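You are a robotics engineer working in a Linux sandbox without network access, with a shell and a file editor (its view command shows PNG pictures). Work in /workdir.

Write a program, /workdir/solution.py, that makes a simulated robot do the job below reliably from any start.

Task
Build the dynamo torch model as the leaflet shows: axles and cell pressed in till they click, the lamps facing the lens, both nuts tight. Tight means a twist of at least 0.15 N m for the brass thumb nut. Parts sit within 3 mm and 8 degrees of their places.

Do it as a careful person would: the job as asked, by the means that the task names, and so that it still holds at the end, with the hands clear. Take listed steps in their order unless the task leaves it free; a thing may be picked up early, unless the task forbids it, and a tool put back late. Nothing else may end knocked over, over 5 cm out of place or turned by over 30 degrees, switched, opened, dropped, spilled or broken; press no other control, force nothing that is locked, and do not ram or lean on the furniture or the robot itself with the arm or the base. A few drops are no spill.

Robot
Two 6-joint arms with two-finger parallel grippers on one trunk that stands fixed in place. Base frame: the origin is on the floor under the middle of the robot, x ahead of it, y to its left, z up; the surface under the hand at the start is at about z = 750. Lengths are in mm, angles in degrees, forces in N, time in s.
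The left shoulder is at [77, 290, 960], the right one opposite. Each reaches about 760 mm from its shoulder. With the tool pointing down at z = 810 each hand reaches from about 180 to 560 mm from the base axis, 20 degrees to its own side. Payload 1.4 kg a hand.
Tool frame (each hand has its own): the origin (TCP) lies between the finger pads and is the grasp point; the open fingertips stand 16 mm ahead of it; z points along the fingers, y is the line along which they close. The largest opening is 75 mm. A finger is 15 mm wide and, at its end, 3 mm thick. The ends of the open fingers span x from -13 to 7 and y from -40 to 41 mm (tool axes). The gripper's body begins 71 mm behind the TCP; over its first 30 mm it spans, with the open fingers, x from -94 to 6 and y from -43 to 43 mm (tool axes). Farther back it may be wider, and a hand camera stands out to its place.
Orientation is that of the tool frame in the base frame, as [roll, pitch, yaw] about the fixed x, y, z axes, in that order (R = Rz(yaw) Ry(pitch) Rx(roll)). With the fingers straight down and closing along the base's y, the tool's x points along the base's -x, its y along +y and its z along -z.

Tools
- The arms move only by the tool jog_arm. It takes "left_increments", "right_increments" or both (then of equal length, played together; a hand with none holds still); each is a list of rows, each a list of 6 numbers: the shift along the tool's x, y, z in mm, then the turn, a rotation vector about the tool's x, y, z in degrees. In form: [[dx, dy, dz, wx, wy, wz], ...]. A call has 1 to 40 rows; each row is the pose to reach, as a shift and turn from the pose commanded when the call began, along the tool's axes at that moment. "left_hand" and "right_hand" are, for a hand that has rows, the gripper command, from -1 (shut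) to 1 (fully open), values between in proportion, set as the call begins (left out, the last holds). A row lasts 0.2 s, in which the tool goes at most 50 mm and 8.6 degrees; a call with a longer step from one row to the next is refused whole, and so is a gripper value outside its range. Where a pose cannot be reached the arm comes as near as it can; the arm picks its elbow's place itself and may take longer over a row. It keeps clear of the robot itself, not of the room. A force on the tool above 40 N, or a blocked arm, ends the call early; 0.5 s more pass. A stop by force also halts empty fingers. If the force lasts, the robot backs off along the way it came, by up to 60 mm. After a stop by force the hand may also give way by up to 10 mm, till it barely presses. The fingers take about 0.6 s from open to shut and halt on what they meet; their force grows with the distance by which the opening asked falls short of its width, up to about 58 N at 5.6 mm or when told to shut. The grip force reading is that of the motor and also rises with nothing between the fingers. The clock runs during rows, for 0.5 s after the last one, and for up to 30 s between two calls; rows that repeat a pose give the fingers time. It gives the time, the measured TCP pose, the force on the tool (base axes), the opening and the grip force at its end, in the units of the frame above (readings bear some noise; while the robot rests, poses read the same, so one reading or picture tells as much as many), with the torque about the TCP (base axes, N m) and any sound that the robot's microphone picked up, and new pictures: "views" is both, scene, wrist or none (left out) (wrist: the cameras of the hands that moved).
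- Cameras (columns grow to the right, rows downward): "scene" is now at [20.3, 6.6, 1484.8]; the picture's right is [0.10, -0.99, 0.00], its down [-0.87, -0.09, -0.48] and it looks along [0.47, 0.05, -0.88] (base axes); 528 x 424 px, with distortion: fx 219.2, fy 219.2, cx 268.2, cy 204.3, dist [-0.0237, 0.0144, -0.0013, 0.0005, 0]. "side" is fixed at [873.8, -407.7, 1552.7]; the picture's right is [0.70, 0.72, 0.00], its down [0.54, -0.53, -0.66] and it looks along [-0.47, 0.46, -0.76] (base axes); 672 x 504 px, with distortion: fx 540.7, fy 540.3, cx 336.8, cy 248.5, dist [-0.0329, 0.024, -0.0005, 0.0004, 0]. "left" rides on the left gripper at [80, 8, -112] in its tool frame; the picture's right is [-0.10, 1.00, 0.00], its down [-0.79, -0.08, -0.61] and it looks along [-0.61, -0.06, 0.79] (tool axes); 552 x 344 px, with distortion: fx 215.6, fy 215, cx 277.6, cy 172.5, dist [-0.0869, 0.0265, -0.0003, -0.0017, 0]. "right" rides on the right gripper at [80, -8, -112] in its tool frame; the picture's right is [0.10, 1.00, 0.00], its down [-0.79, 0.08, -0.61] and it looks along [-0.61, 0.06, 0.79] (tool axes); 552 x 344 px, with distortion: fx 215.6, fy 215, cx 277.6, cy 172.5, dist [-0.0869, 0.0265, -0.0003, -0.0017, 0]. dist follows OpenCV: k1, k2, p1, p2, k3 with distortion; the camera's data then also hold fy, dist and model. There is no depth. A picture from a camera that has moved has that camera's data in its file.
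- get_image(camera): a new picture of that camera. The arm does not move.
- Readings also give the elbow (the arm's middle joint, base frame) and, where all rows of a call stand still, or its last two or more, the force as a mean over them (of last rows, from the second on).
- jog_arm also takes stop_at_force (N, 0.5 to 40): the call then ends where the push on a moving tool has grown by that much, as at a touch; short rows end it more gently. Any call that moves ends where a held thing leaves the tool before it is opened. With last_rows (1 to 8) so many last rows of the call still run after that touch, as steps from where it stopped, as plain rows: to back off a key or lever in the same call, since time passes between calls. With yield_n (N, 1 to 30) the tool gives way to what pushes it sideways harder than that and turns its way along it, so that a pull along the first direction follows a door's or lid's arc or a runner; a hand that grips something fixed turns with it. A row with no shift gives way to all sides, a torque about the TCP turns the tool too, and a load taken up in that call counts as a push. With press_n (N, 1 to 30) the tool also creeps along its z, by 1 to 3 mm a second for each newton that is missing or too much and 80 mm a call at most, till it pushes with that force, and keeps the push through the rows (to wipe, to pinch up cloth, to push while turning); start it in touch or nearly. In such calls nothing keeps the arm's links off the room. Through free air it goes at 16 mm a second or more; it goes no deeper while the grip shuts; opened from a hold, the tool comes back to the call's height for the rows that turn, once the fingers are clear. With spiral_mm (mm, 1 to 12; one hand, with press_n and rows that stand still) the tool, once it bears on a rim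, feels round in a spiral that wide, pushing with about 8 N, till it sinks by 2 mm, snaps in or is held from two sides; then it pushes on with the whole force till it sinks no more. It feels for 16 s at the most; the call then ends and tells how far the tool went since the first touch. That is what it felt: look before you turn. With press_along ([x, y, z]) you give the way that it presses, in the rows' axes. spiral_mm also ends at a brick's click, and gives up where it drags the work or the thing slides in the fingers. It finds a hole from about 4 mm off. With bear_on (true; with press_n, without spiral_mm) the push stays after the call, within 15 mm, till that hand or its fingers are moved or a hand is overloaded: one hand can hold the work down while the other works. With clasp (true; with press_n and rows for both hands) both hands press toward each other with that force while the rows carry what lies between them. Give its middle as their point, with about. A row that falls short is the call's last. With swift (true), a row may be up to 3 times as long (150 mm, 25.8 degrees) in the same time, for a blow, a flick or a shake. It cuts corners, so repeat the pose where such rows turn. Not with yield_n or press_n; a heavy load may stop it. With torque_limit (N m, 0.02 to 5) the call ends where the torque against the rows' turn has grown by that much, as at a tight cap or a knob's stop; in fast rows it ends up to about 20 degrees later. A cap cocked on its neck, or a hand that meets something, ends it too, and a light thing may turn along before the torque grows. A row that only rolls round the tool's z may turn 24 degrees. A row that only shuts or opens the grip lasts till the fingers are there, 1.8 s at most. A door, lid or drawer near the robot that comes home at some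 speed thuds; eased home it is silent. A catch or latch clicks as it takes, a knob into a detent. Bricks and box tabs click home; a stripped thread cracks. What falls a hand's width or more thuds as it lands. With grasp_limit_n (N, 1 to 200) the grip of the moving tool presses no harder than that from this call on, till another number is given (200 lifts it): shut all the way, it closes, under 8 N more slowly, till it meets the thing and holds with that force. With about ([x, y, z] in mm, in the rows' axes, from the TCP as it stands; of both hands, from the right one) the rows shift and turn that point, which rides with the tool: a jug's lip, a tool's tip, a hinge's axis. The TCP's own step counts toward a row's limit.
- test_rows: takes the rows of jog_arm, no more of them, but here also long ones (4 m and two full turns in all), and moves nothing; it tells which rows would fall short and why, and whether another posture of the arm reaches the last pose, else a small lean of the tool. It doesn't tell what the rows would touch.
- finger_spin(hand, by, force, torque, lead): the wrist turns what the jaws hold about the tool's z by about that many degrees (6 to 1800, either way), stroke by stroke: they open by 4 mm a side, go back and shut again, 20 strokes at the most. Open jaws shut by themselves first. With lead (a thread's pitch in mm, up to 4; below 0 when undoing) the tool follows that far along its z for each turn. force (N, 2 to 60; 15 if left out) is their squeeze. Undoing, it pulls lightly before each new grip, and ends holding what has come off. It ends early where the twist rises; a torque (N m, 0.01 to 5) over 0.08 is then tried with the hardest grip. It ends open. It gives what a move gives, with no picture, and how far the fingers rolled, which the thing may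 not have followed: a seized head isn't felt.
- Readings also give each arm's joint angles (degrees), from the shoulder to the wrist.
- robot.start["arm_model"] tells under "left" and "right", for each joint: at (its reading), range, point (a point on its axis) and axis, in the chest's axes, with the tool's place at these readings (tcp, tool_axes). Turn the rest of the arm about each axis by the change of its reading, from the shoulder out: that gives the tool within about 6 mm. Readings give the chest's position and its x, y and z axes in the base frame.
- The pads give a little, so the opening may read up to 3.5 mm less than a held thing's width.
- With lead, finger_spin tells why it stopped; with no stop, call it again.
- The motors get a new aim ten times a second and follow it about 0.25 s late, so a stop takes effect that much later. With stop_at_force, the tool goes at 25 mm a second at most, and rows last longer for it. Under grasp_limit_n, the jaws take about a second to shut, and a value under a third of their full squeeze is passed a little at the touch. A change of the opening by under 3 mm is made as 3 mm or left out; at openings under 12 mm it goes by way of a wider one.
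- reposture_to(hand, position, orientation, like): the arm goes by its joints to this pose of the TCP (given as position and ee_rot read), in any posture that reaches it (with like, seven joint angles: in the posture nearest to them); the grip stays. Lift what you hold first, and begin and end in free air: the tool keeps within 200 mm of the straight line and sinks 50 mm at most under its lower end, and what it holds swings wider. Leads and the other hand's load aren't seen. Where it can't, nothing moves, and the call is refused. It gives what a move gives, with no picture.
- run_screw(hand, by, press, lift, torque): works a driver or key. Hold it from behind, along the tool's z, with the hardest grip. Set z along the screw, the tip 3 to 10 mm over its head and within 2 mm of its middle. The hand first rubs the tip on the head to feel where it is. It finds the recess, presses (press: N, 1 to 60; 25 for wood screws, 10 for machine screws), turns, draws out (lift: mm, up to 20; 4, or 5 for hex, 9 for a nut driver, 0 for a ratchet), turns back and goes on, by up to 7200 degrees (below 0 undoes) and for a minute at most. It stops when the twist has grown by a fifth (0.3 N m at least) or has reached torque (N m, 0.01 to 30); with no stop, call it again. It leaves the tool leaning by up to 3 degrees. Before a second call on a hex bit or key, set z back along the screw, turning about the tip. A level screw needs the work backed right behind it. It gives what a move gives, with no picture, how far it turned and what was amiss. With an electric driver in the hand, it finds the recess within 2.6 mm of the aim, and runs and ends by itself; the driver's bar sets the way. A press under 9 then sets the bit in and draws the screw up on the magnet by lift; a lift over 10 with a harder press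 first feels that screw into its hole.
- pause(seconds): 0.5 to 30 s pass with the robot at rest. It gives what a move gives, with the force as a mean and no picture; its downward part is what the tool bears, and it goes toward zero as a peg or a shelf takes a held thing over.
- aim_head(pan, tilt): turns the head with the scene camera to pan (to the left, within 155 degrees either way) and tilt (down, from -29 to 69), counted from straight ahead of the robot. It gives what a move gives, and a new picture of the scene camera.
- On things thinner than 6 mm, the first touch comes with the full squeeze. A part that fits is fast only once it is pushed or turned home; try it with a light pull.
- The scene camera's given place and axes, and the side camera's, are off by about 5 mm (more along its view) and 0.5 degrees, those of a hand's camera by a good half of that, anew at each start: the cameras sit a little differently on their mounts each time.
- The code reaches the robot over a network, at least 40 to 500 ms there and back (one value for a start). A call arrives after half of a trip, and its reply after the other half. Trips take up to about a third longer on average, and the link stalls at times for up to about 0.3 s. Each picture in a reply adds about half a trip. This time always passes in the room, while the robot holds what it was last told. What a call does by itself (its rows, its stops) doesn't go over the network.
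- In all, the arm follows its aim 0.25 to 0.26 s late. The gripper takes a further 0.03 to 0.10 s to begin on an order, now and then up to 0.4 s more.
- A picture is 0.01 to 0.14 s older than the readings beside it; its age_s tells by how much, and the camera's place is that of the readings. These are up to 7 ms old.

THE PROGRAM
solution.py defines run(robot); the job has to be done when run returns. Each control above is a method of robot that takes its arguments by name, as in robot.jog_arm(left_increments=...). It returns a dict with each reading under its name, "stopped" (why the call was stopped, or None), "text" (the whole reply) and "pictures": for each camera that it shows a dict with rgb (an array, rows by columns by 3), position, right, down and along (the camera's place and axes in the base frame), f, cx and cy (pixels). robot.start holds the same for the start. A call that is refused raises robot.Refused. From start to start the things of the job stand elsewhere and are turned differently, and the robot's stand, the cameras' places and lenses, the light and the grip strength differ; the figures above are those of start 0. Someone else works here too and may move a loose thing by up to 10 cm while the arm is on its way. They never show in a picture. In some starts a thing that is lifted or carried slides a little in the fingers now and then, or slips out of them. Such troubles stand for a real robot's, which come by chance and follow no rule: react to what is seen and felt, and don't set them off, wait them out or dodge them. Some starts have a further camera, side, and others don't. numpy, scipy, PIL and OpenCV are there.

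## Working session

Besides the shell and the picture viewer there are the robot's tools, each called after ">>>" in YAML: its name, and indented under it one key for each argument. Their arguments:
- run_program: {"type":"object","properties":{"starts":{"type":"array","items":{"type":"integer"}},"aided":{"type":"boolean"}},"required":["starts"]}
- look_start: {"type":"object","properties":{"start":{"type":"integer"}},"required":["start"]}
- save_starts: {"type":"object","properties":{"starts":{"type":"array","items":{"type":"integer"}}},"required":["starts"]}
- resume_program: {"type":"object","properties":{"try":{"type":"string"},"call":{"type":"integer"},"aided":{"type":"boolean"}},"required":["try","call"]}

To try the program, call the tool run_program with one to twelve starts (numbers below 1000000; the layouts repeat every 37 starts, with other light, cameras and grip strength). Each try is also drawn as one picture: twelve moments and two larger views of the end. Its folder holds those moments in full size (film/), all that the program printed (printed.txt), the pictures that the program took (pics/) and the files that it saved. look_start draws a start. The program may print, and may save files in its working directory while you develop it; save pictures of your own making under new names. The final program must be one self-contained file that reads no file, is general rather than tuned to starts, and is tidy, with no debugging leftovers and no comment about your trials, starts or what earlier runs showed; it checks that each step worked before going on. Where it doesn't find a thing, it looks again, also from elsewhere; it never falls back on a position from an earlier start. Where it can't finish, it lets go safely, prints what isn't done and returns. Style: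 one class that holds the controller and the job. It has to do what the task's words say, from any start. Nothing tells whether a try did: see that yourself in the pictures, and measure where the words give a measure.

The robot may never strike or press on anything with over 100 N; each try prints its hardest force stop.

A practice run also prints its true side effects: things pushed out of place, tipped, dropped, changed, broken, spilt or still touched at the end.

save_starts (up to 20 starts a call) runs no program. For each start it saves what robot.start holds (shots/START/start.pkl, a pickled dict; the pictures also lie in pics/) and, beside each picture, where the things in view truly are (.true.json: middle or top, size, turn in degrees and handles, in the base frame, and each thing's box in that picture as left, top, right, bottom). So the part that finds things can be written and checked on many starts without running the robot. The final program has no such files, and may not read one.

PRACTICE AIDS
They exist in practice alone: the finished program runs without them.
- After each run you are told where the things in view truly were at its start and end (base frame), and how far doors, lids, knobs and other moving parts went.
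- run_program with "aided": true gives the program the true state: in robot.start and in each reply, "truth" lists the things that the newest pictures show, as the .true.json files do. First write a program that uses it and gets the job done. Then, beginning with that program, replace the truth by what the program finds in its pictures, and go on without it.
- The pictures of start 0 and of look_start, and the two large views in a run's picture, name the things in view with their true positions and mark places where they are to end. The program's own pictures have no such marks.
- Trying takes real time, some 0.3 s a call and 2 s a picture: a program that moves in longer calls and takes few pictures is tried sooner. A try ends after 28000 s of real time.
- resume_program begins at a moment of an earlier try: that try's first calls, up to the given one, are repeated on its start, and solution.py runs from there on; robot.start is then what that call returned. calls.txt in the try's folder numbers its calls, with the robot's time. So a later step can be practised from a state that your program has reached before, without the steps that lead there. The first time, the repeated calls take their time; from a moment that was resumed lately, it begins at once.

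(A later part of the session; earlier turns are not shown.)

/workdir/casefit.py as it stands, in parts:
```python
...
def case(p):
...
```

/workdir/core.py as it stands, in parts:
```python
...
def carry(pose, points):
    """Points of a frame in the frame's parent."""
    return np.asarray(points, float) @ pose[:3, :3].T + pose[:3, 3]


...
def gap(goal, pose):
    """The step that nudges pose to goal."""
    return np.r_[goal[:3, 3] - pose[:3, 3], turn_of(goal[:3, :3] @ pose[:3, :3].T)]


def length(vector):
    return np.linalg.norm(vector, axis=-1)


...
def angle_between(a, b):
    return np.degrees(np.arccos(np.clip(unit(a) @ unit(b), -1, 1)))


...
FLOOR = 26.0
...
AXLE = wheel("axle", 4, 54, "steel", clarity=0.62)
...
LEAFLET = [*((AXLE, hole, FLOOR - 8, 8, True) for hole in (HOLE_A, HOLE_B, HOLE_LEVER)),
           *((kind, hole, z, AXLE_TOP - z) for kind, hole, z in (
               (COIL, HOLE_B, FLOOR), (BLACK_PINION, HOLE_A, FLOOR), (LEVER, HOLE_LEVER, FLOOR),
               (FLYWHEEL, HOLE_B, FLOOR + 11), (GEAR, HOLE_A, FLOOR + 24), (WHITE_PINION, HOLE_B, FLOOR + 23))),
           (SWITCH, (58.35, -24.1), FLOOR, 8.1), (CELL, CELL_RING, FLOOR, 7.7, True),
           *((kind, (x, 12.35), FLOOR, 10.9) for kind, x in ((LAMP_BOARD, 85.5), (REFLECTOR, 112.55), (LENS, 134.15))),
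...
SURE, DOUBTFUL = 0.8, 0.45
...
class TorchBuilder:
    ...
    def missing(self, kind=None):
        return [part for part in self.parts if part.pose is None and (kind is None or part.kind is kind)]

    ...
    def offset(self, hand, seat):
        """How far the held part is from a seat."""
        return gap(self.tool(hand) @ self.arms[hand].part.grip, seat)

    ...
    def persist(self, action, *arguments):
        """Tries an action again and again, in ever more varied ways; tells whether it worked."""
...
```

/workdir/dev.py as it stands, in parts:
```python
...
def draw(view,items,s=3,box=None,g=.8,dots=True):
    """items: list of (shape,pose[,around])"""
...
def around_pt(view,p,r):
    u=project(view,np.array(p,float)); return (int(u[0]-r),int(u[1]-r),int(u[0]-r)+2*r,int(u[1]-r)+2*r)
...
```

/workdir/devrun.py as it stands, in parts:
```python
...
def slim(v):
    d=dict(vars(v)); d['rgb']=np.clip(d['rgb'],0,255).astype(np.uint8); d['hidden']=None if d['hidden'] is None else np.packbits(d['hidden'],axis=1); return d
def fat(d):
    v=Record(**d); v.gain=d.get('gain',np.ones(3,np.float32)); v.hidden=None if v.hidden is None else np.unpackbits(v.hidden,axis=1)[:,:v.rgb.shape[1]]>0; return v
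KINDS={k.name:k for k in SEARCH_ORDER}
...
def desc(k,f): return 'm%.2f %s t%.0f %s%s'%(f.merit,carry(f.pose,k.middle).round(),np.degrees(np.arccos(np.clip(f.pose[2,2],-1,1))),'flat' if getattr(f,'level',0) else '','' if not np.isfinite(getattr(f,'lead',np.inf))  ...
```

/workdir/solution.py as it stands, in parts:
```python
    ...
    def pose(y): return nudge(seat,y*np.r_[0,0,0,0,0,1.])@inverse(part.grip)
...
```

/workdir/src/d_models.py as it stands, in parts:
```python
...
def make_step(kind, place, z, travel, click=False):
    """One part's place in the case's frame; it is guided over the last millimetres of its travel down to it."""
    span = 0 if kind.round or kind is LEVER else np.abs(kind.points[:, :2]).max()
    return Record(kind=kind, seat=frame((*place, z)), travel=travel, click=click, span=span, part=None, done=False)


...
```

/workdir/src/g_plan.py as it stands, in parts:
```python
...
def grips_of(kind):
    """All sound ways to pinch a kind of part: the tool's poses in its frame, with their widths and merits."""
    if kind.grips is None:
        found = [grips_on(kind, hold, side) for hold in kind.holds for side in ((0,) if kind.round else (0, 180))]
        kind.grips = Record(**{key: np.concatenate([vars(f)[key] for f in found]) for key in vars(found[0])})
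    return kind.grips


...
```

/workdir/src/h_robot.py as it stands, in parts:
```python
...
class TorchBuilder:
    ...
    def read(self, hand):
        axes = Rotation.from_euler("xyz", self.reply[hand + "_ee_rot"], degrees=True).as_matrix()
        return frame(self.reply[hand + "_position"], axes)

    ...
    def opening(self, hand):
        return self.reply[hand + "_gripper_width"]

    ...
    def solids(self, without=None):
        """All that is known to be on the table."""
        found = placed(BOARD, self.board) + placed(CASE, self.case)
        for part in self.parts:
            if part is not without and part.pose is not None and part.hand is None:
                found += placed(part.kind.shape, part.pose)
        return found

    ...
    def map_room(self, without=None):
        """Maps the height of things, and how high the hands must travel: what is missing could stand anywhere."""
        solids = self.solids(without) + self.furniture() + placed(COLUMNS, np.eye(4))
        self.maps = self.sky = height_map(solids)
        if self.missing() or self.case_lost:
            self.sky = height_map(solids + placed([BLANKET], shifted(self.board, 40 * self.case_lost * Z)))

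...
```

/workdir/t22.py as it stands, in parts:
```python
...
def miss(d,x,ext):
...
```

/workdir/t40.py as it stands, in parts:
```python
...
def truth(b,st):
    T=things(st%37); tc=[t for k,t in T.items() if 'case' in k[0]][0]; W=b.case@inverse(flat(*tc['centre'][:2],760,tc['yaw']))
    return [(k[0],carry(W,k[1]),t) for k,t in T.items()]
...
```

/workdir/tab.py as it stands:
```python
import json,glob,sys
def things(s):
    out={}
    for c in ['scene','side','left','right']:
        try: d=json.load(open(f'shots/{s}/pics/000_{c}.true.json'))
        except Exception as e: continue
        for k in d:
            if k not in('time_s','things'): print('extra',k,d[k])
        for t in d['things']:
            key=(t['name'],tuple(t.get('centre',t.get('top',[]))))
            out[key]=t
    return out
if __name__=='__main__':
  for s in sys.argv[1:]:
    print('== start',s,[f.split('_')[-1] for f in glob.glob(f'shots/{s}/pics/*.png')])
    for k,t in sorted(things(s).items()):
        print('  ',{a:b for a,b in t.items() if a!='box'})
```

```bash
cd /workdir && cat src/g_parts.py devrun.py devjob.py build.py ed.py t40.py
```

```text
# ---------------------------------------------------------------- finding parts

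LEVELS = (5, 11, 19, 33)
GROUNDS = (TABLE, BOARD[0], CASE[0], CASE[1])


def tint(colours):
    """A colour's hue and saturation, whatever its brightness."""
    logs = np.log(np.asarray(colours, np.float32) + 15)
    return logs[..., ::2] - logs[..., 1:2]


def board_gain(views, board, case):
    """The gains that make a camera show the board in its standard colour."""
    grid = carry(board, make_grid((0, 0), (150, 360), 8))
    bare = (np.abs(carry(inverse(case), grid)[..., :2]) > (170, 95)).any(-1)
    seen = []
    for view in views:
        pixels = project(view, grid)
        shown = in_sight(view, pixels) & bare
        if shown.sum() > 50:
            seen.append(np.percentile(sample(view, pixels)[shown] / view.gain, 75, axis=0))
    return (COLOURS["board"] / np.median(seen, axis=0)).astype(np.float32)


def strangeness(view, solids):
    """At every other pixel: how unlike the bare ground it is (0 to 1), or NaN where a known thing covers it."""
    rows, columns = view.rgb.shape[:2]
    pixels = np.stack(np.meshgrid(np.arange(0.5, columns, 2), np.arange(0.5, rows, 2)), -1)
    _, which, normal = cast(solids, view.pose[:3, 3], rays_of(view, pixels.reshape(-1, 2)))
    ground = np.array([COLOURS[solid.colour] for solid, _ in solids], np.float32)[which]
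    bare = (normal[:, 2] > 0.9) & np.array([any(solid is g for g in GROUNDS) for solid, _ in solids])[which]
    ground, bare = ground.reshape(pixels.shape[:2] + (3,)), bare.reshape(pixels.shape[:2])
    colours = sample(view, pixels)
    light = np.log((colours.sum(-1) + 30) / (ground.sum(-1) + 30))
    grain = cv2.morphologyEx(light, cv2.MORPH_GRADIENT, np.ones((3, 3), np.uint8))
    hue = length(tint(colours) - tint(ground)) - np.maximum(0.08, 0.4 * length(tint(ground)))
    strange = np.maximum.reduce([hue / 0.12, (-light - 0.6) / 0.5, np.minimum((grain - 0.08) / 0.2, 0.8)])
    bare = cv2.erode((bare & in_sight(view, pixels, 0)).astype(np.uint8), np.ones((3, 3), np.uint8)) > 0
    return np.where(bare, np.clip(strange, 0, 1), np.nan).astype(np.float32)


def evidence(views, solids, grid):
    """For points at several levels over a grid: how much all pictures agree on a thing there, and its colour."""
    points = np.concatenate([grid + Z * level for level in LEVELS])
    total, seen, colour = 0, 0.3, 0
    for view in views:
        pixels = project(view, points)
        strange = cv2.remap(strangeness(view, solids), (pixels / 2 - 0.25).astype(np.float32), None, cv2.INTER_NEAREST,
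                            borderValue=np.nan)
        weight = np.isfinite(strange) * np.minimum(280 / length(points - view.pose[:3, 3]), 1) ** 3
        strange = weight * np.nan_to_num(strange)
        total, seen, colour = total + strange, seen + weight, colour + strange[..., None] * sample(view, pixels)
    shape = (len(LEVELS),) + grid.shape[:2]
    return (total / seen).reshape(shape), (colour / (total[..., None] + 1e-6)).reshape(shape + (3,))


def likeness(colours, name):
    """How much colours are like a named one (0 to 1)."""
    wanted = np.array(COLOURS["silver" if name == "steel" else name], np.float32)
    vivid = length(tint(wanted))
    hue = length(tint(colours) - tint(wanted)) / (0.15 + 0.35 * vivid + 0.1 * (name == "black"))
    light = np.log((colours.sum(-1) + 60) / (wanted.sum() + 60)) / (0.4 if name == "black" else 0.8)
    return np.exp(-(hue ** 2 + (np.maximum(light, 0) if name == "black" else light) ** 2) / 2)


def likely_places(kind, strange, colour, grid, count):
    """The places on a grid that look most like a kind of part; long streaks are edges and shadows."""
    cell = length(grid[1, 0, :2] - grid[0, 0, :2])
    merit = (strange ** 2 * likeness(colour, kind.colour)).max(0).astype(np.float32)
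    streak, smooth = int((2 * kind.radius + 25) / cell), cv2.GaussianBlur(merit, None, 0.8)
    merit = smooth - np.maximum(*(cv2.morphologyEx(smooth, cv2.MORPH_OPEN, np.ones(size, np.uint8))
                                  for size in ((1, streak), (streak, 1))))
    merit = cv2.GaussianBlur(merit, None, min(0.4 * kind.radius, 0.5 * kind.radius ** 0.8 + 2) / cell)
    places = []
    for _ in range(count):
        best = np.unravel_index(merit.argmax(), merit.shape)
        if merit[best] > 0.004:
            places.append(grid[best])
        merit[length(grid[..., :2] - grid[best][:2]) < 0.7 * kind.radius + 10] = 0
    return places


def settled(kind, axes, middles, ground):
    """The poses in which a part with these axes touches the ground, with its middle over each place."""
    offsets = (kind.points - kind.middle) @ axes.T
    points = middles[:, None] * (1, 1, 0) + offsets
    lift = (height_at(ground, points) - points[..., 2]).max(1)
    return frames(middles * (1, 1, 0) + lift[:, None] * Z - axes @ kind.middle, axes)


def attitudes(kind, place, ground):
    """The ways in which a part could rest at a place: flat, or leaning from the edge of what it lies on."""
    ring = np.c_[arc(0.8 * kind.radius, 0, 345, 24), np.zeros(24)]
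    slope = height_at(ground, place + ring) @ ring / length(ring).sum()
    leans = [np.eye(3)]
    if 0.6 < length(slope) < 6 and kind.radius < 50:
        leans += [turn(np.cross(unit(slope), Z) * angle) for angle in (18, 34)]
    for axes in kind.attitudes:
        period = 180 if len(kind.twins + kind.lookalikes) > 2 else 360
        for yaw in [0] if kind.round and abs(axes[2, 2]) > 0.9 else np.arange(0, period, 15 if kind.radius < 50 else 7.5):
            for lean in leans[:3 if kind.round and abs(axes[2, 2]) > 0.9 else 2]:
                yield lean @ turn(Z * yaw) @ axes


def colour_match(views, kind, pose, around):
    """How much the pictures show a part's own colours where it should be (0 to 1)."""
    own, match, count = placed(kind.shape, pose), 0.0, 1e-6
    points = carry(pose, kind.middle + (kind.points - kind.middle) * 0.85)[::1 + len(kind.points) // 80]
    for view in views:
        eye, pixels = view.pose[:3, 3], project(view, points)
        which = cast(own + list(around) + view.solids, eye, unit(points - eye))[1]
        colours = sample(view, pixels[None])[0]
        for number, (solid, _) in enumerate(own):
            shown = (which == number) & in_sight(view, pixels)
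            match += 0.7 * shown.sum() if solid.colour == "steel" else likeness(colours[shown], solid.colour).sum()
            count += shown.sum()
    return match / count


def tooth_match(views, kind, pose):
    """How clearly the pictures show a pinion's smooth face and the teeth along its axis (-1 to 1)."""
    ring, radius = np.c_[arc(1, 0, 355, 72), np.zeros(72)], kind.holds[0].width / 2
    rings = np.array([r * ring + share * kind.height * Z for r, share in ((7, 0), (7, 1), (radius, 0.3), (radius, 0.7))])
    rough, smooth = 0.3, 0.3
    for view in views:
        pixels, eye = project(view, carry(pose, rings)), unit(carry(inverse(pose), view.pose[:3, 3]) - kind.middle)
        light = np.log(sample(view, pixels).sum(-1) + 45)
        round_about, side = np.abs(light - np.roll(light, 2, 1)), (ring @ eye > 0.3) & in_sight(view, pixels[2:]).all(0)
        rough += round_about[2:, side].sum() / 2
        smooth += np.abs(light[2] - light[3])[side].sum()
        if abs(eye[2]) > 0.4 and in_sight(view, pixels[:2]).all():
            face = round_about[int(eye[2] > 0)]
            rough, smooth = rough + 0.04 * len(face) * abs(eye[2]), smooth + face.sum() * abs(eye[2])
    return (rough - smooth) / (rough + smooth)


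def nearest_views(views, point, count):
    """The closest pictures of a point, from directions that differ."""
    around = point + 18 * np.array([X, -X, Y, -Y])
    left = [view for view in views if in_sight(view, project(view, around)).sum() >= 3
            and angle_between(point - view.pose[:3, 3], view.pose[:3, 2]) < 48
            and not blocked(STAND, np.eye(4), view.pose[None, :3, 3], point[None], 3).any()]
    chosen = []
    while left and len(chosen) < count:
        def merit(view):
            sight = view.pose[:3, 3] - point
            return 3 * min([angle_between(sight, v.pose[:3, 3] - point) for v in chosen] + [30]) - length(sight)
        chosen.append(left.pop(int(np.argmax([merit(view) for view in left]))))
    return chosen


def near(solids, point, reach):
    """The solids that come within reach of a point."""
    def distance(solid, pose):
        local = carry(inverse(pose), point)
        return length(local - np.clip(local, solid.low, solid.high))

    return [item for item in solids if distance(*item) < reach]


def mark_evidence(views, kind, pose, around):
    """How surely the pictures show a part's marks where they should be (above 0), or their absence (below 0)."""
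    total = 0.0
    for view in views:
        eye = view.pose[:3, 3]
        for mark in kind.marks:
            points = carry(pose, mark.points)
            sight, pixels = points - eye, project(view, points)
            facing = -unit(sight.mean(0)) @ pose[:3, :3] @ mark.normal
            if facing < 0.25 or not in_sight(view, pixels).all():
                continue
            if (cast(around, eye, unit(sight))[0] < length(sight) - 1).mean() < 0.1:
                contrast = np.sqrt((np.abs(mark.weights @ np.log(sample(view, pixels[None])[0] + 15)) ** 2).mean())
                weight = min(1, 2.5 * (facing - 0.2)) * min(1, 240 / length(sight[0])) ** 3
                total += weight * np.clip(1.5 * (contrast / mark.contrast - 1), -1, 1)
    return total


def refine(views, kind, pose, around, spread=(4, 4, 2, 8, 8, 10), spans=(4, 3, 2, 2)):
    """Fits a part to the pictures and rates the fit; good pictures of the right part give a merit of about 1."""
    middle = frame(kind.middle)
    fit = fit_shape(views, rebased(kind.shape, inverse(middle)), pose @ middle, spread, around, spans)
    if kind.round:
        fit.pose = fit.pose @ flat(0, 0, 0, turn_of(inverse(fit.pose) @ pose)[2])
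    fit.pose = fit.pose @ inverse(middle)
    match = colour_match(views, kind, fit.pose, around)
    fit.merit = (fit.share + 2 * fit.weakest) / 2.8 / kind.clarity * min(1, match / 0.55) * min(1, fit.count / 40)
    if kind.toothed:
        fit.merit *= min(0.9 + 0.9 * tooth_match(views, kind, fit.pose), 1.15)
    return fit


def rested(kind, pose, ground):
    """The pose in which a part would lie flat on the ground, if it is near to one."""
    up, middle = pose[2, :3], carry(pose, kind.middle)
    ups = np.array([side * axes[2] for axes in kind.attitudes for side in (1, -1)[:len(kind.twins + kind.lookalikes) - 1]])
    if kind.round:
        ups = np.c_[length(ups[:, :2])[:, None] * unit(up[:2]), ups[:, 2]]
    tilts = np.cross(ups @ pose[:3, :3].T, Z)
    best = np.argmax(ups @ up)
    level = settled(kind, turn(unit(tilts[best]) * angle_between(ups[best], up)) @ pose[:3, :3], middle[None], ground)[0]
    floating = carry(level, kind.points)[:, 2].min() - height_at(ground, middle) > 1
    if angle_between(ups[best], up) < 14 and abs(carry(level, kind.middle)[2] - middle[2]) < 4.5 and not floating:
        return level


def measure(views, kind, pose, around, ground):
    """The fit of a part, lying flat if the pictures allow it, and the way round that its marks show."""
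    fit = refine(views, kind, pose, around, spans=(4, 3, 2, 2) if kind.radius < 50 else (6, 4, 3, 2, 2))
    level = rested(kind, fit.pose, ground)
    flat_fit = level is not None and refine(views, kind, level, around, (3, 3, 0.01, 0.01, 0.01, 8), (3, 2, 2))
    if flat_fit and flat_fit.merit > 0.78 * fit.merit:
        fit = flat_fit
    fit.level = fit is flat_fit
    ways = sorted(((mark_evidence(views, kind, fit.pose @ other, around) + 0.2 * (fit.pose @ other)[2, 2], k)
                   for k, other in enumerate(kind.lookalikes)), reverse=True)
    fit.pose, fit.lead = fit.pose @ kind.lookalikes[ways[0][1]], ways[0][0] - ways[1][0] if kind.marks else np.inf
    return fit


def recognise(views, kind, place, solids, ground):
    """The best fit of a part that rests near a place."""
    views, around = nearest_views(views, place + 10 * Z, 3), near(solids, place, kind.radius + 90)
    middles, guesses = place + make_grid((0, 0), [7 + 0.4 * kind.radius] * 2, 2 + kind.radius / 25).reshape(-1, 3), []
    for axes in attitudes(kind, place, ground):
        poses = settled(kind, axes, middles, ground)
        pose = poses[len(poses) // 2]
        scores = scan(views, kind.shape, pose, poses[:, :3, 3] - pose[:3, 3], around, 1.2 + kind.radius / 25)
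        pose = poses[scores.argmax()]
        guesses.append((scores.max() + (0.4 * tooth_match(views, kind, pose) if kind.toothed else 0), pose))
    guesses.sort(key=lambda guess: -guess[0])
    return max((measure(views, kind, pose, around, ground) for _, pose in guesses[:4]), key=lambda fit: fit.merit)
"""dev harness: runs src/*.py with logging"""
import glob,pickle,time,os,sys,traceback
import numpy as np,cv2
cv2.setNumThreads(1)
np.set_printoptions(precision=2,suppress=True,linewidth=170)
exec(open('/workdir/build.py').read()); exec(compile(build(),'/workdir/core.py','exec'))
def slim(v):
    d=dict(vars(v)); d['rgb']=np.clip(d['rgb'],0,255).astype(np.uint8); d['hidden']=None if d['hidden'] is None else np.packbits(d['hidden'],axis=1); return d
def fat(d):
    v=Record(**d); v.gain=d.get('gain',np.ones(3,np.float32)); v.hidden=None if v.hidden is None else np.unpackbits(v.hidden,axis=1)[:,:v.rgb.shape[1]]>0; return v
KINDS={k.name:k for k in SEARCH_ORDER}
def dump(b,name,**extra):
    d={k:v for k,v in vars(b).items() if k not in('robot','maps','reply','log','note','send')}
    d['parts']=[{**vars(p),'kind':p.kind.name,'step':None if p.step is None else [s is p.step for s in b.steps].index(True)} for p in b.parts]
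    d['steps']=None
    d['arms']={h:{**vars(a),'part':None if a.part is None else [p is a.part for p in b.parts].index(True)} for h,a in b.arms.items()}
    d['reply']={k:v for k,v in b.reply.items() if k!='pictures'}
    d.update(extra); pickle.dump(d,open(name,'wb'))
def load(cls,name,robot=None):
    d=pickle.load(open(name,'rb')); b=cls.__new__(cls); vars(b).update(d); b.robot=robot
    if robot is not None: b.reply=robot.start
    b.steps=[make_step(*e) for e in LEAFLET]
    b.parts=[Record(**{**p,'kind':KINDS[p['kind']],'step':None if p['step'] is None else b.steps[p['step']]}) for p in d['parts']]
    b.arms={h:Record(**{**a,'part':None if a['part'] is None else b.parts[a['part']]}) for h,a in d['arms'].items()}
    b.clicked=False
    for a in b.arms.values(): vars(a).setdefault('strain',np.zeros(6))
    for p in b.parts:
        if p.step is not None: p.step.part=p
    if 'views' in d: b.views=[fat(v) for v in d['views']]
    b.map_room(); return b
def LOG(*a):
    with open('log.txt','a') as f: print(*a,file=f)
def desc(k,f): return 'm%.2f %s t%.0f %s%s'%(f.merit,carry(f.pose,k.middle).round(),np.degrees(np.arccos(np.clip(f.pose[2,2],-1,1))),'flat' if getattr(f,'level',0) else '','' if not np.isfinite(getattr(f,'lead',np.inf)) else ' lead %.1f'%f.lead)
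exec(open('/workdir/devrun.py').read())
exec(open('/workdir/dev.py').read().split('from mont import mont')[1].split('def save')[0])
class Counting:
    def __init__(s,robot,n=0): s.r=robot; s.n=n; s.start=robot.start; s.Refused=robot.Refused
    def __getattr__(s,k):
        def call(**a):
            out=getattr(s.r,k)(**a); s.n+=1
            if k in('finger_spin',) or out.get('stopped') or 'press_n' in a or 'heard' in out['text'] or 'reach' in out['text']:
                LOG('   #%d %s t%.0f'%(s.n,k,out['t']),{x:y for x,y in a.items() if 'incr' not in x and x!='press_along'},'|',' / '.join(l for l in out['text'].split('\n') if not l.startswith(('left_','right_','chest','head','t:')) and 'joints allow' not in l))
            return out
        return call
class B(TorchBuilder):
    def shot(s,name,view,items,p,r=70):
        rr=int(r*215/length(view.pose[:3,3]-p)); im=draw(view,items,120/rr,around_pt(view,p,rr))
        cv2.putText(im,'%d %s'%(s.robot.n,name),(2,12),0,.45,(0,0,255)); os.makedirs('dbg',exist_ok=True); cv2.imwrite('dbg/%04d_%s.png'%(s.robot.n,name.replace(' ','_')),im)
    def note(s,what,**f):
        f=Record(**f); n='#%d'%s.robot.n
        if what=='found': LOG('found',f.kind.name,[round(float(x.merit),2) for x in f.fits],f.fits and desc(f.kind,f.fits[0]))
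        elif what=='inspected':
            LOG('  inspected',f.kind.name,desc(f.kind,f.fit)); v=f.views[0]; s.shot('insp '+f.kind.name,v,[(f.kind.shape,f.fit.pose,f.around)],carry(f.fit.pose,f.kind.middle),f.kind.radius+12)
        elif what=='plan':
            w=f.way; t2=w.end@inverse(w.start)@w.tool; LOG(n,'PLAN',w.part.kind.name,w.hand,'merit %.1f w%.0f'%(w.merit,w.width),'pitch %.0f -> %.0f'%(angle_between(w.tool[:3,2],-Z),angle_between(t2[:3,2],-Z)),'tcp in part',carry(inverse(w.start),w.tool[:3,3]).round())
        elif what=='engaged': LOG('    ENGAGED',f.count,f.offset.round(1))
        elif what=='lean':
            top=carry(f.fit.pose,54*Z); T=[t for t in s.reply.get('truth',[]) if 'axle' in t['name'] and length(np.array(t['centre'][:2])-top[:2])<25]
            LOG('  ',n,'lean %.2f'%f.fit.share,(top-carry(s.case@f.axle.step.seat,54*Z))[:2],'tilt %.1f'%angle_between(f.fit.pose[:3,2],Z),[t.get('tilt',0) for t in T])
            for k,v in enumerate(f.views): s.shot('lean%d'%k,v,[(AXLE.shape,f.fit.pose,f.around)],top-15*Z,25)
        elif what=='slid': LOG('    slid',f.offset.round(1),f.force,f.strain.round(1))
        elif what=='landed': LOG('    landed',f.offset.round(1),f.force[2],'s%.0f'%f.strain[2])
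        elif what=='sight' or what=='verify':
            LOG('  ',n,what,'m%.2f'%f.fit.merit,gap(f.fit.pose,f.part.pose)); s.shot(what+' '+f.part.kind.name,f.view,[(f.part.kind.shape,f.fit.pose,f.around)],carry(f.fit.pose,f.part.kind.middle),f.part.kind.radius+15)
        elif what=='closed': LOG('  ',n,'closed',s.opening(f.way.hand),s.reply[f.way.hand+'_grasp_force'])
        elif what=='grip': LOG('  ',n,'grip %.2f n%.0f'%(f.fit.share,f.fit.count),gap(f.change,np.eye(4))); s.shot('grip',f.view,[(f.shape,f.fit.pose,s.solids())],f.fit.pose[:3,3],55)
        elif what=='case':
            (f.fit.share<.6 or length(f.change)>2) and LOG('  ',n,'case %.2f'%f.fit.share,f.change)
            h=min(HANDS,key=lambda h:length(s.tool(h)[:3,3]-f.view.pose[:3,3])); os.makedirs('dbg',exist_ok=True); dump(s,'dbg/c%04d.pkl'%s.robot.n,views=[slim(Record(**{**vars(f.view),'solids':[]}))],fitted=f.fit.pose,hand=h)
        elif what=='pressed': LOG('  ',n,'pressed',f.miss)
def begin(robot):
    b=B(Counting(robot))
    for hand, arm in b.arms.items(): b.follow(hand, np.linspace(b.angles(hand), backward(arm.chain, b.park_pose(hand)), 40))
    views=b.get_bearings(); LOG(len(views),'views'); dump(b,'state.pkl',views=[slim(v) for v in views])
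    b.take_stock(views); dump(b,'s%04d.pkl'%b.robot.n); LOG('stock',b.robot.n,[p.kind.name for p in b.missing()])
    return b
def resume(robot,path):
    return load(B,'/workdir/runs/'+path,Counting(robot,int(path[-8:-4])))
import glob,os
def build():
    text=''.join(open(f).read() for f in sorted(glob.glob('/workdir/src/*.py')))
    if not os.path.exists('/workdir/core.py') or open('/workdir/core.py').read()!=text:
        tmp='/workdir/core.%d.tmp'%os.getpid(); open(tmp,'w').write(text); os.replace(tmp,'/workdir/core.py')
    return text
def sub(f,a,b):
    f='/workdir/src/'+f; s=open(f).read(); assert s.count(a)==1,(f,a,s.count(a)); open(f,'w').write(s.replace(a,b))
def between(f,a,b,new):
    f='/workdir/src/'+f; s=open(f).read(); i=s.index(a); j=s.index(b,i) if b else len(s); open(f,'w').write(s[:i]+new+s[j:])
import os; os.environ['OPENBLAS_NUM_THREADS']='1'
from dev import *
exec(open('devrun.py').read())
from tab import things
NAMES={'lever':'toothed lever','coil':'copper coil','white pinion':'short white pinion','flywheel':'model flywheel','sleeve':'spacer sleeve','switch':'red switch block','reflector':'model reflector','lens':'model lens','cover':'clear cover','axle':'steel axle'}
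def truth(b,st):
    T=things(st%37); tc=[t for k,t in T.items() if 'case' in k[0]][0]; W=b.case@inverse(flat(*tc['centre'][:2],760,tc['yaw']))
    return [(k[0],carry(W,k[1]),t) for k,t in T.items()]
class B(TorchBuilder):
    def inspect(s,kind,pose,part=None):
        m=carry(pose,kind.middle); return measure(nearest_views(s.views,m,3),kind,pose,near(s.solids(part),m,120),s.ground())
    def note(s,what,**f):
        if what=='holder': s.line+=' %s %.2f'%(f['kind'].name[:2],f['fit'].merit)
        if what=='found':
            F=f['fits']; k=f['kind']
            if not F: s.line+=' %s NONE;'%k.name; return
            m=carry(F[0].pose,k.middle); e=[length(m-p) for n,p,_ in s.T if n==NAMES.get(k.name,k.name)]
            s.line+=' %s %.2f%s%s t%.0f;'%(k.name[:3],F[0].merit,'/%.2f'%F[1].merit if len(F)>1 else '','' if not e or min(e)<3.5 else ' E%.0f'%min(e),np.degrees(np.arccos(np.clip(F[0].pose[2,2],-1,1))))+(' L%.1f;'%F[0].lead if k.marks else '')
if __name__=='__main__':
  for st in map(int,sys.argv[1:]):
    t=time.process_time(); b=load(B,f'runs/016_start{st}/state.pkl'); b.line=''; b.T=truth(b,st); [setattr(p,'plain',True) for p in b.parts]; b.take_stock(b.views)
    print(st,b.line,'%.0fs'%(time.process_time()-t),flush=True)
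    dump(b,f'runs/016_start{st}/stock.pkl',views=[slim(v) for v in b.views])
```

```bash
cd /workdir && python - <<'EOF'
s=open('devrun.py').read()
i=s.index('def dump('); j=s.index('def LOG(')
new='''class _P(pickle.Pickler):
    def persistent_id(s,o):
        if isinstance(o,Record) and 'lookalikes' in vars(o): return o.name
class _U(pickle.Unpickler):
    def persistent_load(s,n): return KINDS[n]
def dump(b,name,**extra):
    d={k:v for k,v in vars(b).items() if k not in('robot','maps','sky','reply','log','note','send','views')}
    d['reply']={k:v for k,v in b.reply.items() if k!='pictures'}; d['fmt']=2
    d.update(extra)
    with open(name,'wb') as f: _P(f).dump(d)
def load(cls,name,robot=None):
    d=_U(open(name,'rb')).load(); b=cls.__new__(cls); vars(b).update(d); b.robot=robot
    if robot is not None: b.reply=robot.start
    if d.get('fmt')!=2:
        b.steps=[make_step(*e) for e in LEAFLET]
        base=dict(last=None,way=None,width=0.,checked=True,level=True,failures=0)
        b.parts=[Record(**{**base,**p,'kind':KINDS[p['kind']],'step':None if p['step'] is None else b.steps[p['step']]}) for p in d['parts']]
        b.arms={h:Record(**{**a,'part':None if a['part'] is None else b.parts[a['part']]}) for h,a in d['arms'].items()}
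        b.clicked,b.case_lost,b.setbacks,b.dice=False,False,0,np.random.default_rng(0)
        for a in b.arms.values(): vars(a).setdefault('strain',np.zeros(6))
        for p in b.parts:
            if p.step is not None: p.step.part=p; p.step.done=True
    else:
        for s,e in zip(b.steps,LEAFLET):
            for k,v in vars(make_step(*e)).items():
                if k not in('part','done'): setattr(s,k,v)
    if 'views' in d: b.views=[fat(v) for v in d['views']]
    b.map_room(); return b
'''
open('devrun.py','w').write(s[:i]+new+s[j:])
s=open('t40.py').read().replace("[setattr(p,'plain',True) for p in b.parts]; ","")
open('t40.py','w').write(s)
EOF
cat > devjob.py <<'EOF'
exec(open('/workdir/devrun.py').read())
exec(open('/workdir/dev.py').read().split('from mont import mont')[1].split('def save')[0])
import builtins
NAMES={'lever':'toothed lever','coil':'copper coil','white pinion':'short white pinion','flywheel':'model flywheel','sleeve':'spacer sleeve','switch':'red switch block','reflector':'model reflector','lens':'model lens','cover':'clear cover','axle':'steel axle'}
def print(*a,**k):
    if 'file' in k: builtins.print(*a,**k)
    elif not str(a[0]).startswith('Setback'): builtins.print(*a)
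class Counting:
    def __init__(s,robot,n=0): s.r=robot; s.n=n; s.start=robot.start; s.Refused=robot.Refused; s.truth={}
    def __getattr__(s,k):
        def call(**a):
            try: out=getattr(s.r,k)(**a)
            except s.Refused as e: LOG('   #%d REFUSED'%s.n,k,str(e)[:200]); raise
            s.n+=1
            for t in out.get('truth',[]): s.truth[t['name']]=(s.n,t)
            if out.get('stopped') or 'heard' in out['text'] or 'reach' in out['text']:
                LOG('   #%d %s t%.0f'%(s.n,k,out['t']),{x:y for x,y in a.items() if 'incr' not in x and x!='press_along'},'|',' / '.join(l for l in out['text'].split('\n') if not l.startswith(('left_','right_','chest','head','t:')) and 'joints allow' not in l)[:260])
            return out
        return call
class B(TorchBuilder):
    def shot(s,name,view,items,p,r=70):
        rr=max(8,int(r*215/length(view.pose[:3,3]-p)))
        try: im=draw(view,items,120/rr,around_pt(view,p,rr))
        except Exception: return
        cv2.putText(im,'%d %s'%(s.robot.n,name),(2,12),0,.45,(0,0,255)); os.makedirs('dbg',exist_ok=True); cv2.imwrite('dbg/%04d_%s.jpg'%(s.robot.n,name.replace(' ','_')),im)
    def save(s,**x): os.makedirs('st',exist_ok=True); dump(s,'st/s%04d.pkl'%s.robot.n,**x)
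    def take_stock(s,views):
        s.save(views=[slim(Record(**{**vars(v),'solids':[]})) for v in views]); os.rename('st/s%04d.pkl'%s.robot.n,'st/v%04d.pkl'%s.robot.n)
        super().take_stock(views); LOG('#%d STOCK missing'%s.robot.n,[p.kind.name for p in s.missing()])
    def fit_part(s,step):
        s.save(); LOG('#%d t%.0f cpu%.0f STEP %d %s try %d'%(s.robot.n,s.reply['t'],time.process_time(),[x is step for x in s.steps].index(True),step.kind.name,s.setbacks))
        super().fit_part(step)
    def insert(s,way,step): s.save(); super().insert(way,step)
    def plan(s,step): s.t0=time.process_time(); return super().plan(step)
    def true_of(s,kind,p):
        T=[t for t in s.reply.get('truth',[]) if NAMES.get(kind.name,kind.name) in t['name']]
        return [(t['centre'],t.get('tilt',0)) for t in T if length(np.array(t['centre'])-p)<60]
    def note(s,what,**f):
        f=Record(**f); n='#%d'%s.robot.n
        if what=='found': (not f.fits or f.fits[0].merit<SURE) and LOG('found',f.kind.name,[round(float(x.merit),2) for x in f.fits],f.fits and desc(f.kind,f.fits[0]))
        elif what=='holder': f.fit.merit<.7 and LOG('holder',f.kind.name,'%.2f'%f.fit.merit)
        elif what=='inspected':
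            LOG('  ',n,'inspected',f.kind.name,desc(f.kind,f.fit))
            for k,v in enumerate(f.views[:3]): s.shot('insp%d '%k+f.kind.name,v,[(f.kind.shape,f.fit.pose,f.around)],carry(f.fit.pose,f.kind.middle),f.kind.radius+12)
        elif what=='plan':
            w=f.way; g=grips_of(w.part.kind); G=g.poses[w.index]
            LOG(n,'PLAN',w.part.kind.name,w.hand,'SEAT' if w.seats else 'RELAY (direct %.1f)'%f.direct.merit,'merit %.1f w%.0f'%(w.merit,g.widths[w.index]),'pitch %.0f -> %.0f'%(angle_between((w.start@G)[:3,2],-Z),angle_between((w.end@G)[:3,2],-Z)),'tcp',G[:3,3].round(),'from',w.start[:3,3].round(),'to',w.end[:3,3].round(),'cpu %.1f'%(time.process_time()-s.t0))
        elif what=='engaged': LOG('    ENGAGED',f.count,f.offset.round(1))
        elif what=='lean':
            top=carry(f.fit.pose,54*Z); T=[t for t in s.reply.get('truth',[]) if 'axle' in t['name'] and length(np.array(t['centre'][:2])-top[:2])<25]
            LOG('  ',n,'lean %.2f'%f.fit.share,(top-carry(s.case@f.axle.step.seat,54*Z))[:2],'tilt %.1f'%angle_between(f.fit.pose[:3,2],Z),[t.get('tilt',0) for t in T])
            for k,v in enumerate(f.views): s.shot('lean%d'%k,v,[(AXLE.shape,f.fit.pose,f.around)],top-15*Z,25)
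        elif what=='slid': LOG('    slid',f.offset.round(1),f.force,f.strain.round(1))
        elif what=='landed': LOG('    landed',f.offset.round(1),f.force[2],'s%.0f'%f.strain[2])
        elif what=='sight' or what=='verify':
            m=carry(f.fit.pose,f.part.kind.middle)
            LOG('  ',n,what,'m%.2f'%f.fit.merit,gap(f.fit.pose,f.part.pose).round(1),s.true_of(f.part.kind,m)); s.shot(what+' '+f.part.kind.name,f.view,[(f.part.kind.shape,f.fit.pose,f.around)],m,f.part.kind.radius+15)
        elif what=='closed': LOG('  ',n,'closed',s.opening(f.way.hand),s.reply[f.way.hand+'_grasp_force'])
        elif what=='grip': LOG('  ',n,'grip %.2f n%.0f'%(f.fit.share,f.fit.count),gap(f.change,np.eye(4)).round(1)); s.shot('grip',f.view,[(f.shape,f.fit.pose,s.solids())],f.fit.pose[:3,3],55)
        elif what=='case':
            if f.fit.share<.6 or length(f.change)>2:
                LOG('  ',n,'case %.2f'%f.fit.share,f.change.round(1)); s.shot('case',f.view,[(f.shape,f.fit.pose,[])],carry(f.fit.pose,FLOOR*Z),170)
        elif what=='pressed': LOG('  ',n,'pressed',f.miss.round(1))
        elif what=='twists': LOG('  ',n,'twists',np.round(f.twists[2:],2))
        elif what=='setback': LOG(n,'SETBACK',f.trouble)
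        elif what=='settle': f.count>=6 and LOG('    settle',f.count,f.miss.round(1))
def guarded(b,action):
    try: action()
    except Exception: LOG(traceback.format_exc()); builtins.print(traceback.format_exc()[-500:])
    LOG('END #%d t%.0f cpu%.0f'%(b.robot.n,b.reply['t'],time.process_time()))
def whole(robot):
    b=B(Counting(robot)); guarded(b,b.build)
def resume(robot,path):
    return load(B,'/workdir/runs/'+path,Counting(robot,int(path[-8:-4])))
def go_on(b,last=99):
    def rest():
        for k,step in enumerate(b.steps):
            if k<=last and not step.done and not b.persist(b.fit_part,step): break
        b.save(); b.persist(b.clear_hands); builtins.print('undone',[k for k,s in enumerate(b.steps) if not s.done])
    guarded(b,rest)
EOF
cat > t62.py <<'EOF'
import os; os.environ['OPENBLAS_NUM_THREADS']='1'
exec(open('/workdir/devjob.py').read())
def LOG(*a): builtins.print(*a,flush=True)
for st in map(int,sys.argv[1:]):
    b=load(B,f'runs/016_start{st}/stock.pkl'); b.robot=Record(n=0); LOG('start',st,[p.kind.name for p in b.missing()])
    for step in b.steps:
        try:
            w=b.plan(step)
            if not w.seats:
                w.part.pose=w.end; w.part.level=True; w=b.plan(step)
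                if not w.seats: w.part.pose=w.end; w=b.plan(step)
        except Setback as e: LOG('SETBACK',e); w=Record(part=[p for p in b.parts if p.kind is step.kind and p.step is None][0])
        w.part.pose=b.case@step.seat; w.part.step=step; step.part=w.part
EOF
ls runs/016_start*/stock.pkl; time python t62.py 0
```

```text
runs/016_start0/stock.pkl
runs/016_start1/stock.pkl
runs/016_start16/stock.pkl
runs/016_start2/stock.pkl
runs/016_start25/stock.pkl
runs/016_start29/stock.pkl
runs/016_start3/stock.pkl
runs/016_start31/stock.pkl
runs/016_start32/stock.pkl
runs/016_start6/stock.pkl
runs/016_start8/stock.pkl
runs/016_start9/stock.pkl
start 0 []
#0 PLAN axle right SEAT merit 4.1 w8 pitch 37 -> 37 tcp [-6.  0. 43.] from [ 584. -119.  760.] to [470. 166. 778.] cpu 0.9
#0 PLAN axle right SEAT merit 5.0 w8 pitch 30 -> 30 tcp [-5.  0. 43.] from [ 586. -175.  760.] to [484. 114. 778.] cpu 0.5
#0 PLAN axle right SEAT merit 5.9 w8 pitch 23 -> 22 tcp [-3.  0. 13.] from [ 585. -229.  814.] to [428.  81. 832.] cpu 0.3
#0 PLAN coil left SEAT merit 5.0 w44 pitch 0 -> 0 tcp [ -0.   0. -12.] from [297. 204. 771.] to [484. 114. 797.] cpu 0.1
#0 PLAN black pinion left SEAT merit 6.5 w23 pitch 0 -> 0 tcp [-0.  0.  2.] from [422. 471. 784.] to [470. 166. 810.] cpu 0.2
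#0 PLAN lever left SEAT merit 5.1 w14 pitch 7 -> 7 tcp [-33. -12.  22.] from [320. 307. 760.] to [428.  81. 786.] cpu 0.1
#0 PLAN flywheel left SEAT merit 3.7 w54 pitch 23 -> 22 tcp [-6.  0. 22.] from [629. 304. 760.] to [484. 114. 797.] cpu 0.1
#0 PLAN yellow gear left SEAT merit 3.5 w22 pitch 30 -> 30 tcp [-7.  0. 29.] from [629. 417. 760.] to [470. 166. 810.] cpu 0.4
#0 PLAN white pinion left SEAT merit 5.4 w22 pitch 7 -> 7 tcp [-2.  0. 23.] from [512. 284. 760.] to [484. 114. 809.] cpu 0.1
#0 PLAN switch left SEAT merit 5.8 w24 pitch 3 -> 0 tcp [-0. -3. 30.] from [290. -56. 761.] to [428.  38. 786.] cpu 0.2
#0 PLAN cell right RELAY (direct -inf) merit 0.2 w22 pitch 7 -> 8 tcp [13.  0. 13.] from [ 514. -298.  761.] to [343. 108. 771.] cpu 2.8
#0 PLAN cell left SEAT merit 1.6 w22 pitch 37 -> 52 tcp [-12.   0.  28.] from [343. 108. 771.] to [493.  66. 786.] cpu 2.0
#0 PLAN lamp board left SEAT merit 4.0 w50 pitch 37 -> 38 tcp [-6.  0. 36.] from [ 468. -124.  760.] to [465.  10. 786.] cpu 0.1
#0 PLAN reflector left SEAT merit -inf w20 pitch 89 -> 180 tcp [ -0. -20. -12.] from [ 271. -301.  762.] to [464. -17. 786.] cpu 6.1
SETBACK no way to move the reflector
#0 PLAN lens right SEAT merit 5.9 w5 pitch 8 -> 7 tcp [ 0. 21. 45.] from [ 434. -244.  760.] to [464. -38. 786.] cpu 0.4
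#0 PLAN sleeve left SEAT merit 6.3 w16 pitch 15 -> 15 tcp [-2.  0. 13.] from [ 355. -137.  808.] to [465. 225. 834.] cpu 0.5
#0 PLAN sleeve left RELAY (direct -inf) merit 1.0 w16 pitch 17 -> 8 tcp [-15.   0.  15.] from [ 240. -158.  758.] to [320. 408. 768.] cpu 6.8
#0 PLAN sleeve left SEAT merit 2.5 w16 pitch 38 -> 52 tcp [-10.   0.  28.] from [340. 364. 768.] to [465.  34. 786.] cpu 4.0
#0 PLAN cover left SEAT merit 4.5 w54 pitch 16 -> 16 tcp [-16.   1.  -9.] from [590.  95. 779.] to [465. 129. 839.] cpu 1.0
#0 PLAN nut right RELAY (direct 2.1) merit 4.2 w24 pitch 0 -> 0 tcp [ 0.  0. 23.] from [ 477. -203.  760.] to [339. -44. 760.] cpu 0.7
#0 PLAN nut left SEAT merit 5.7 w24 pitch 0 -> 0 tcp [ 0.  0. 23.] from [339. -44. 760.] to [465. 225. 844.] cpu 0.1
#0 PLAN nut right SEAT merit 5.2 w24 pitch 23 -> 22 tcp [ 4.  0. 22.] from [ 373. -281.  760.] to [465.  34. 844.] cpu 0.1
real	0m28.266s
user	0m27.050s
sys	0m0.971s
```

```bash
cd /workdir && cat > solution.py <<'EOF'
import os; os.environ['OPENBLAS_NUM_THREADS']='1'; exec(open('/workdir/devjob.py').read())
def run(robot): whole(robot)
EOF
(nohup python t62.py 1 3 6 8 9 16 25 29 31 32 > o1.txt 2>&1 &)
```

```text
(no output)
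```

>>> run_program:
  starts: [2]
  aided: true

```text
start 2: the program ran to its end; ended at 2480 s after 1570 calls; force stops 0; side effects: none; picture: runs/043_start2/film.png
truly, at the start (base frame, mm): torch model case middle [355.0, 195.0, 805.0], turned -90.0 degrees; toothed lever middle [254.0, 465.0, 765.0], turned -153.0 degrees; black pinion middle [367.0, 535.0, 772.0], turned -90.0 degrees; copper coil middle [392.0, 410.0, 766.0], turned -90.0 degrees; model flywheel middle [522.0, 382.0, 766.0], turned 148.0 degrees; short white pinion middle [226.0, 234.0, 767.0], turned 179.0 degrees; yellow gear middle [467.0, 515.0, 769.0], turned -90.0 degrees; red switch block middle [237.0, 84.0, 770.0], turned 71.0 degrees; lamp board middle [251.0, -16.0, 780.0], turned -123.0 degrees; model reflector middle [391.0, -77.0, 778.0], turned 160.0 degrees; model lens middle [337.0, -145.0, 780.0], turned -90.0 degrees; spacer sleeve middle [339.0, -59.0, 784.0], turned 63.0 degrees; spacer sleeve middle [452.0, -75.0, 784.0], turned -94.0 degrees; clear cover middle [492.0, 195.0, 776.0], turned -90.0 degrees; steel axle middle [487.0, -20.0, 787.0], turned -90.0 degrees; steel axle middle [487.0, -75.0, 787.0], turned -90.0 degrees
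truly, at the end (base frame, mm): torch model case middle [355.0, 195.0, 805.0], turned -90.0 degrees; toothed lever middle [332.0, 233.0, 791.0], turned -91.0 degrees; black pinion middle [372.0, 265.0, 798.0], turned 167.0 degrees; copper coil middle [387.0, 213.0, 792.0], turned -166.0 degrees; model flywheel middle [387.0, 213.0, 803.0], turned 57.0 degrees; short white pinion middle [387.0, 213.0, 816.0], turned -168.0 degrees; yellow gear middle [372.0, 265.0, 819.0], turned 179.0 degrees; red switch block middle [331.0, 137.0, 796.0], turned 90.0 degrees; lamp board middle [367.0, 107.0, 806.0], turned -90.0 degrees; model reflector middle [366.0, 84.0, 804.0], turned -90.0 degrees; model lens middle [367.0, 62.0, 806.0], turned -90.0 degrees; spacer sleeve middle [368.0, 322.0, 810.0], turned 166.0 degrees; spacer sleeve middle [367.0, 133.0, 810.0], turned 59.0 degrees; clear cover middle [368.0, 227.0, 836.0], turned -90.0 degrees; steel axle middle [372.0, 265.0, 805.0], turned -134.0 degrees; steel axle middle [387.0, 213.0, 805.0], turned -104.0 degrees
The torch is built.
```

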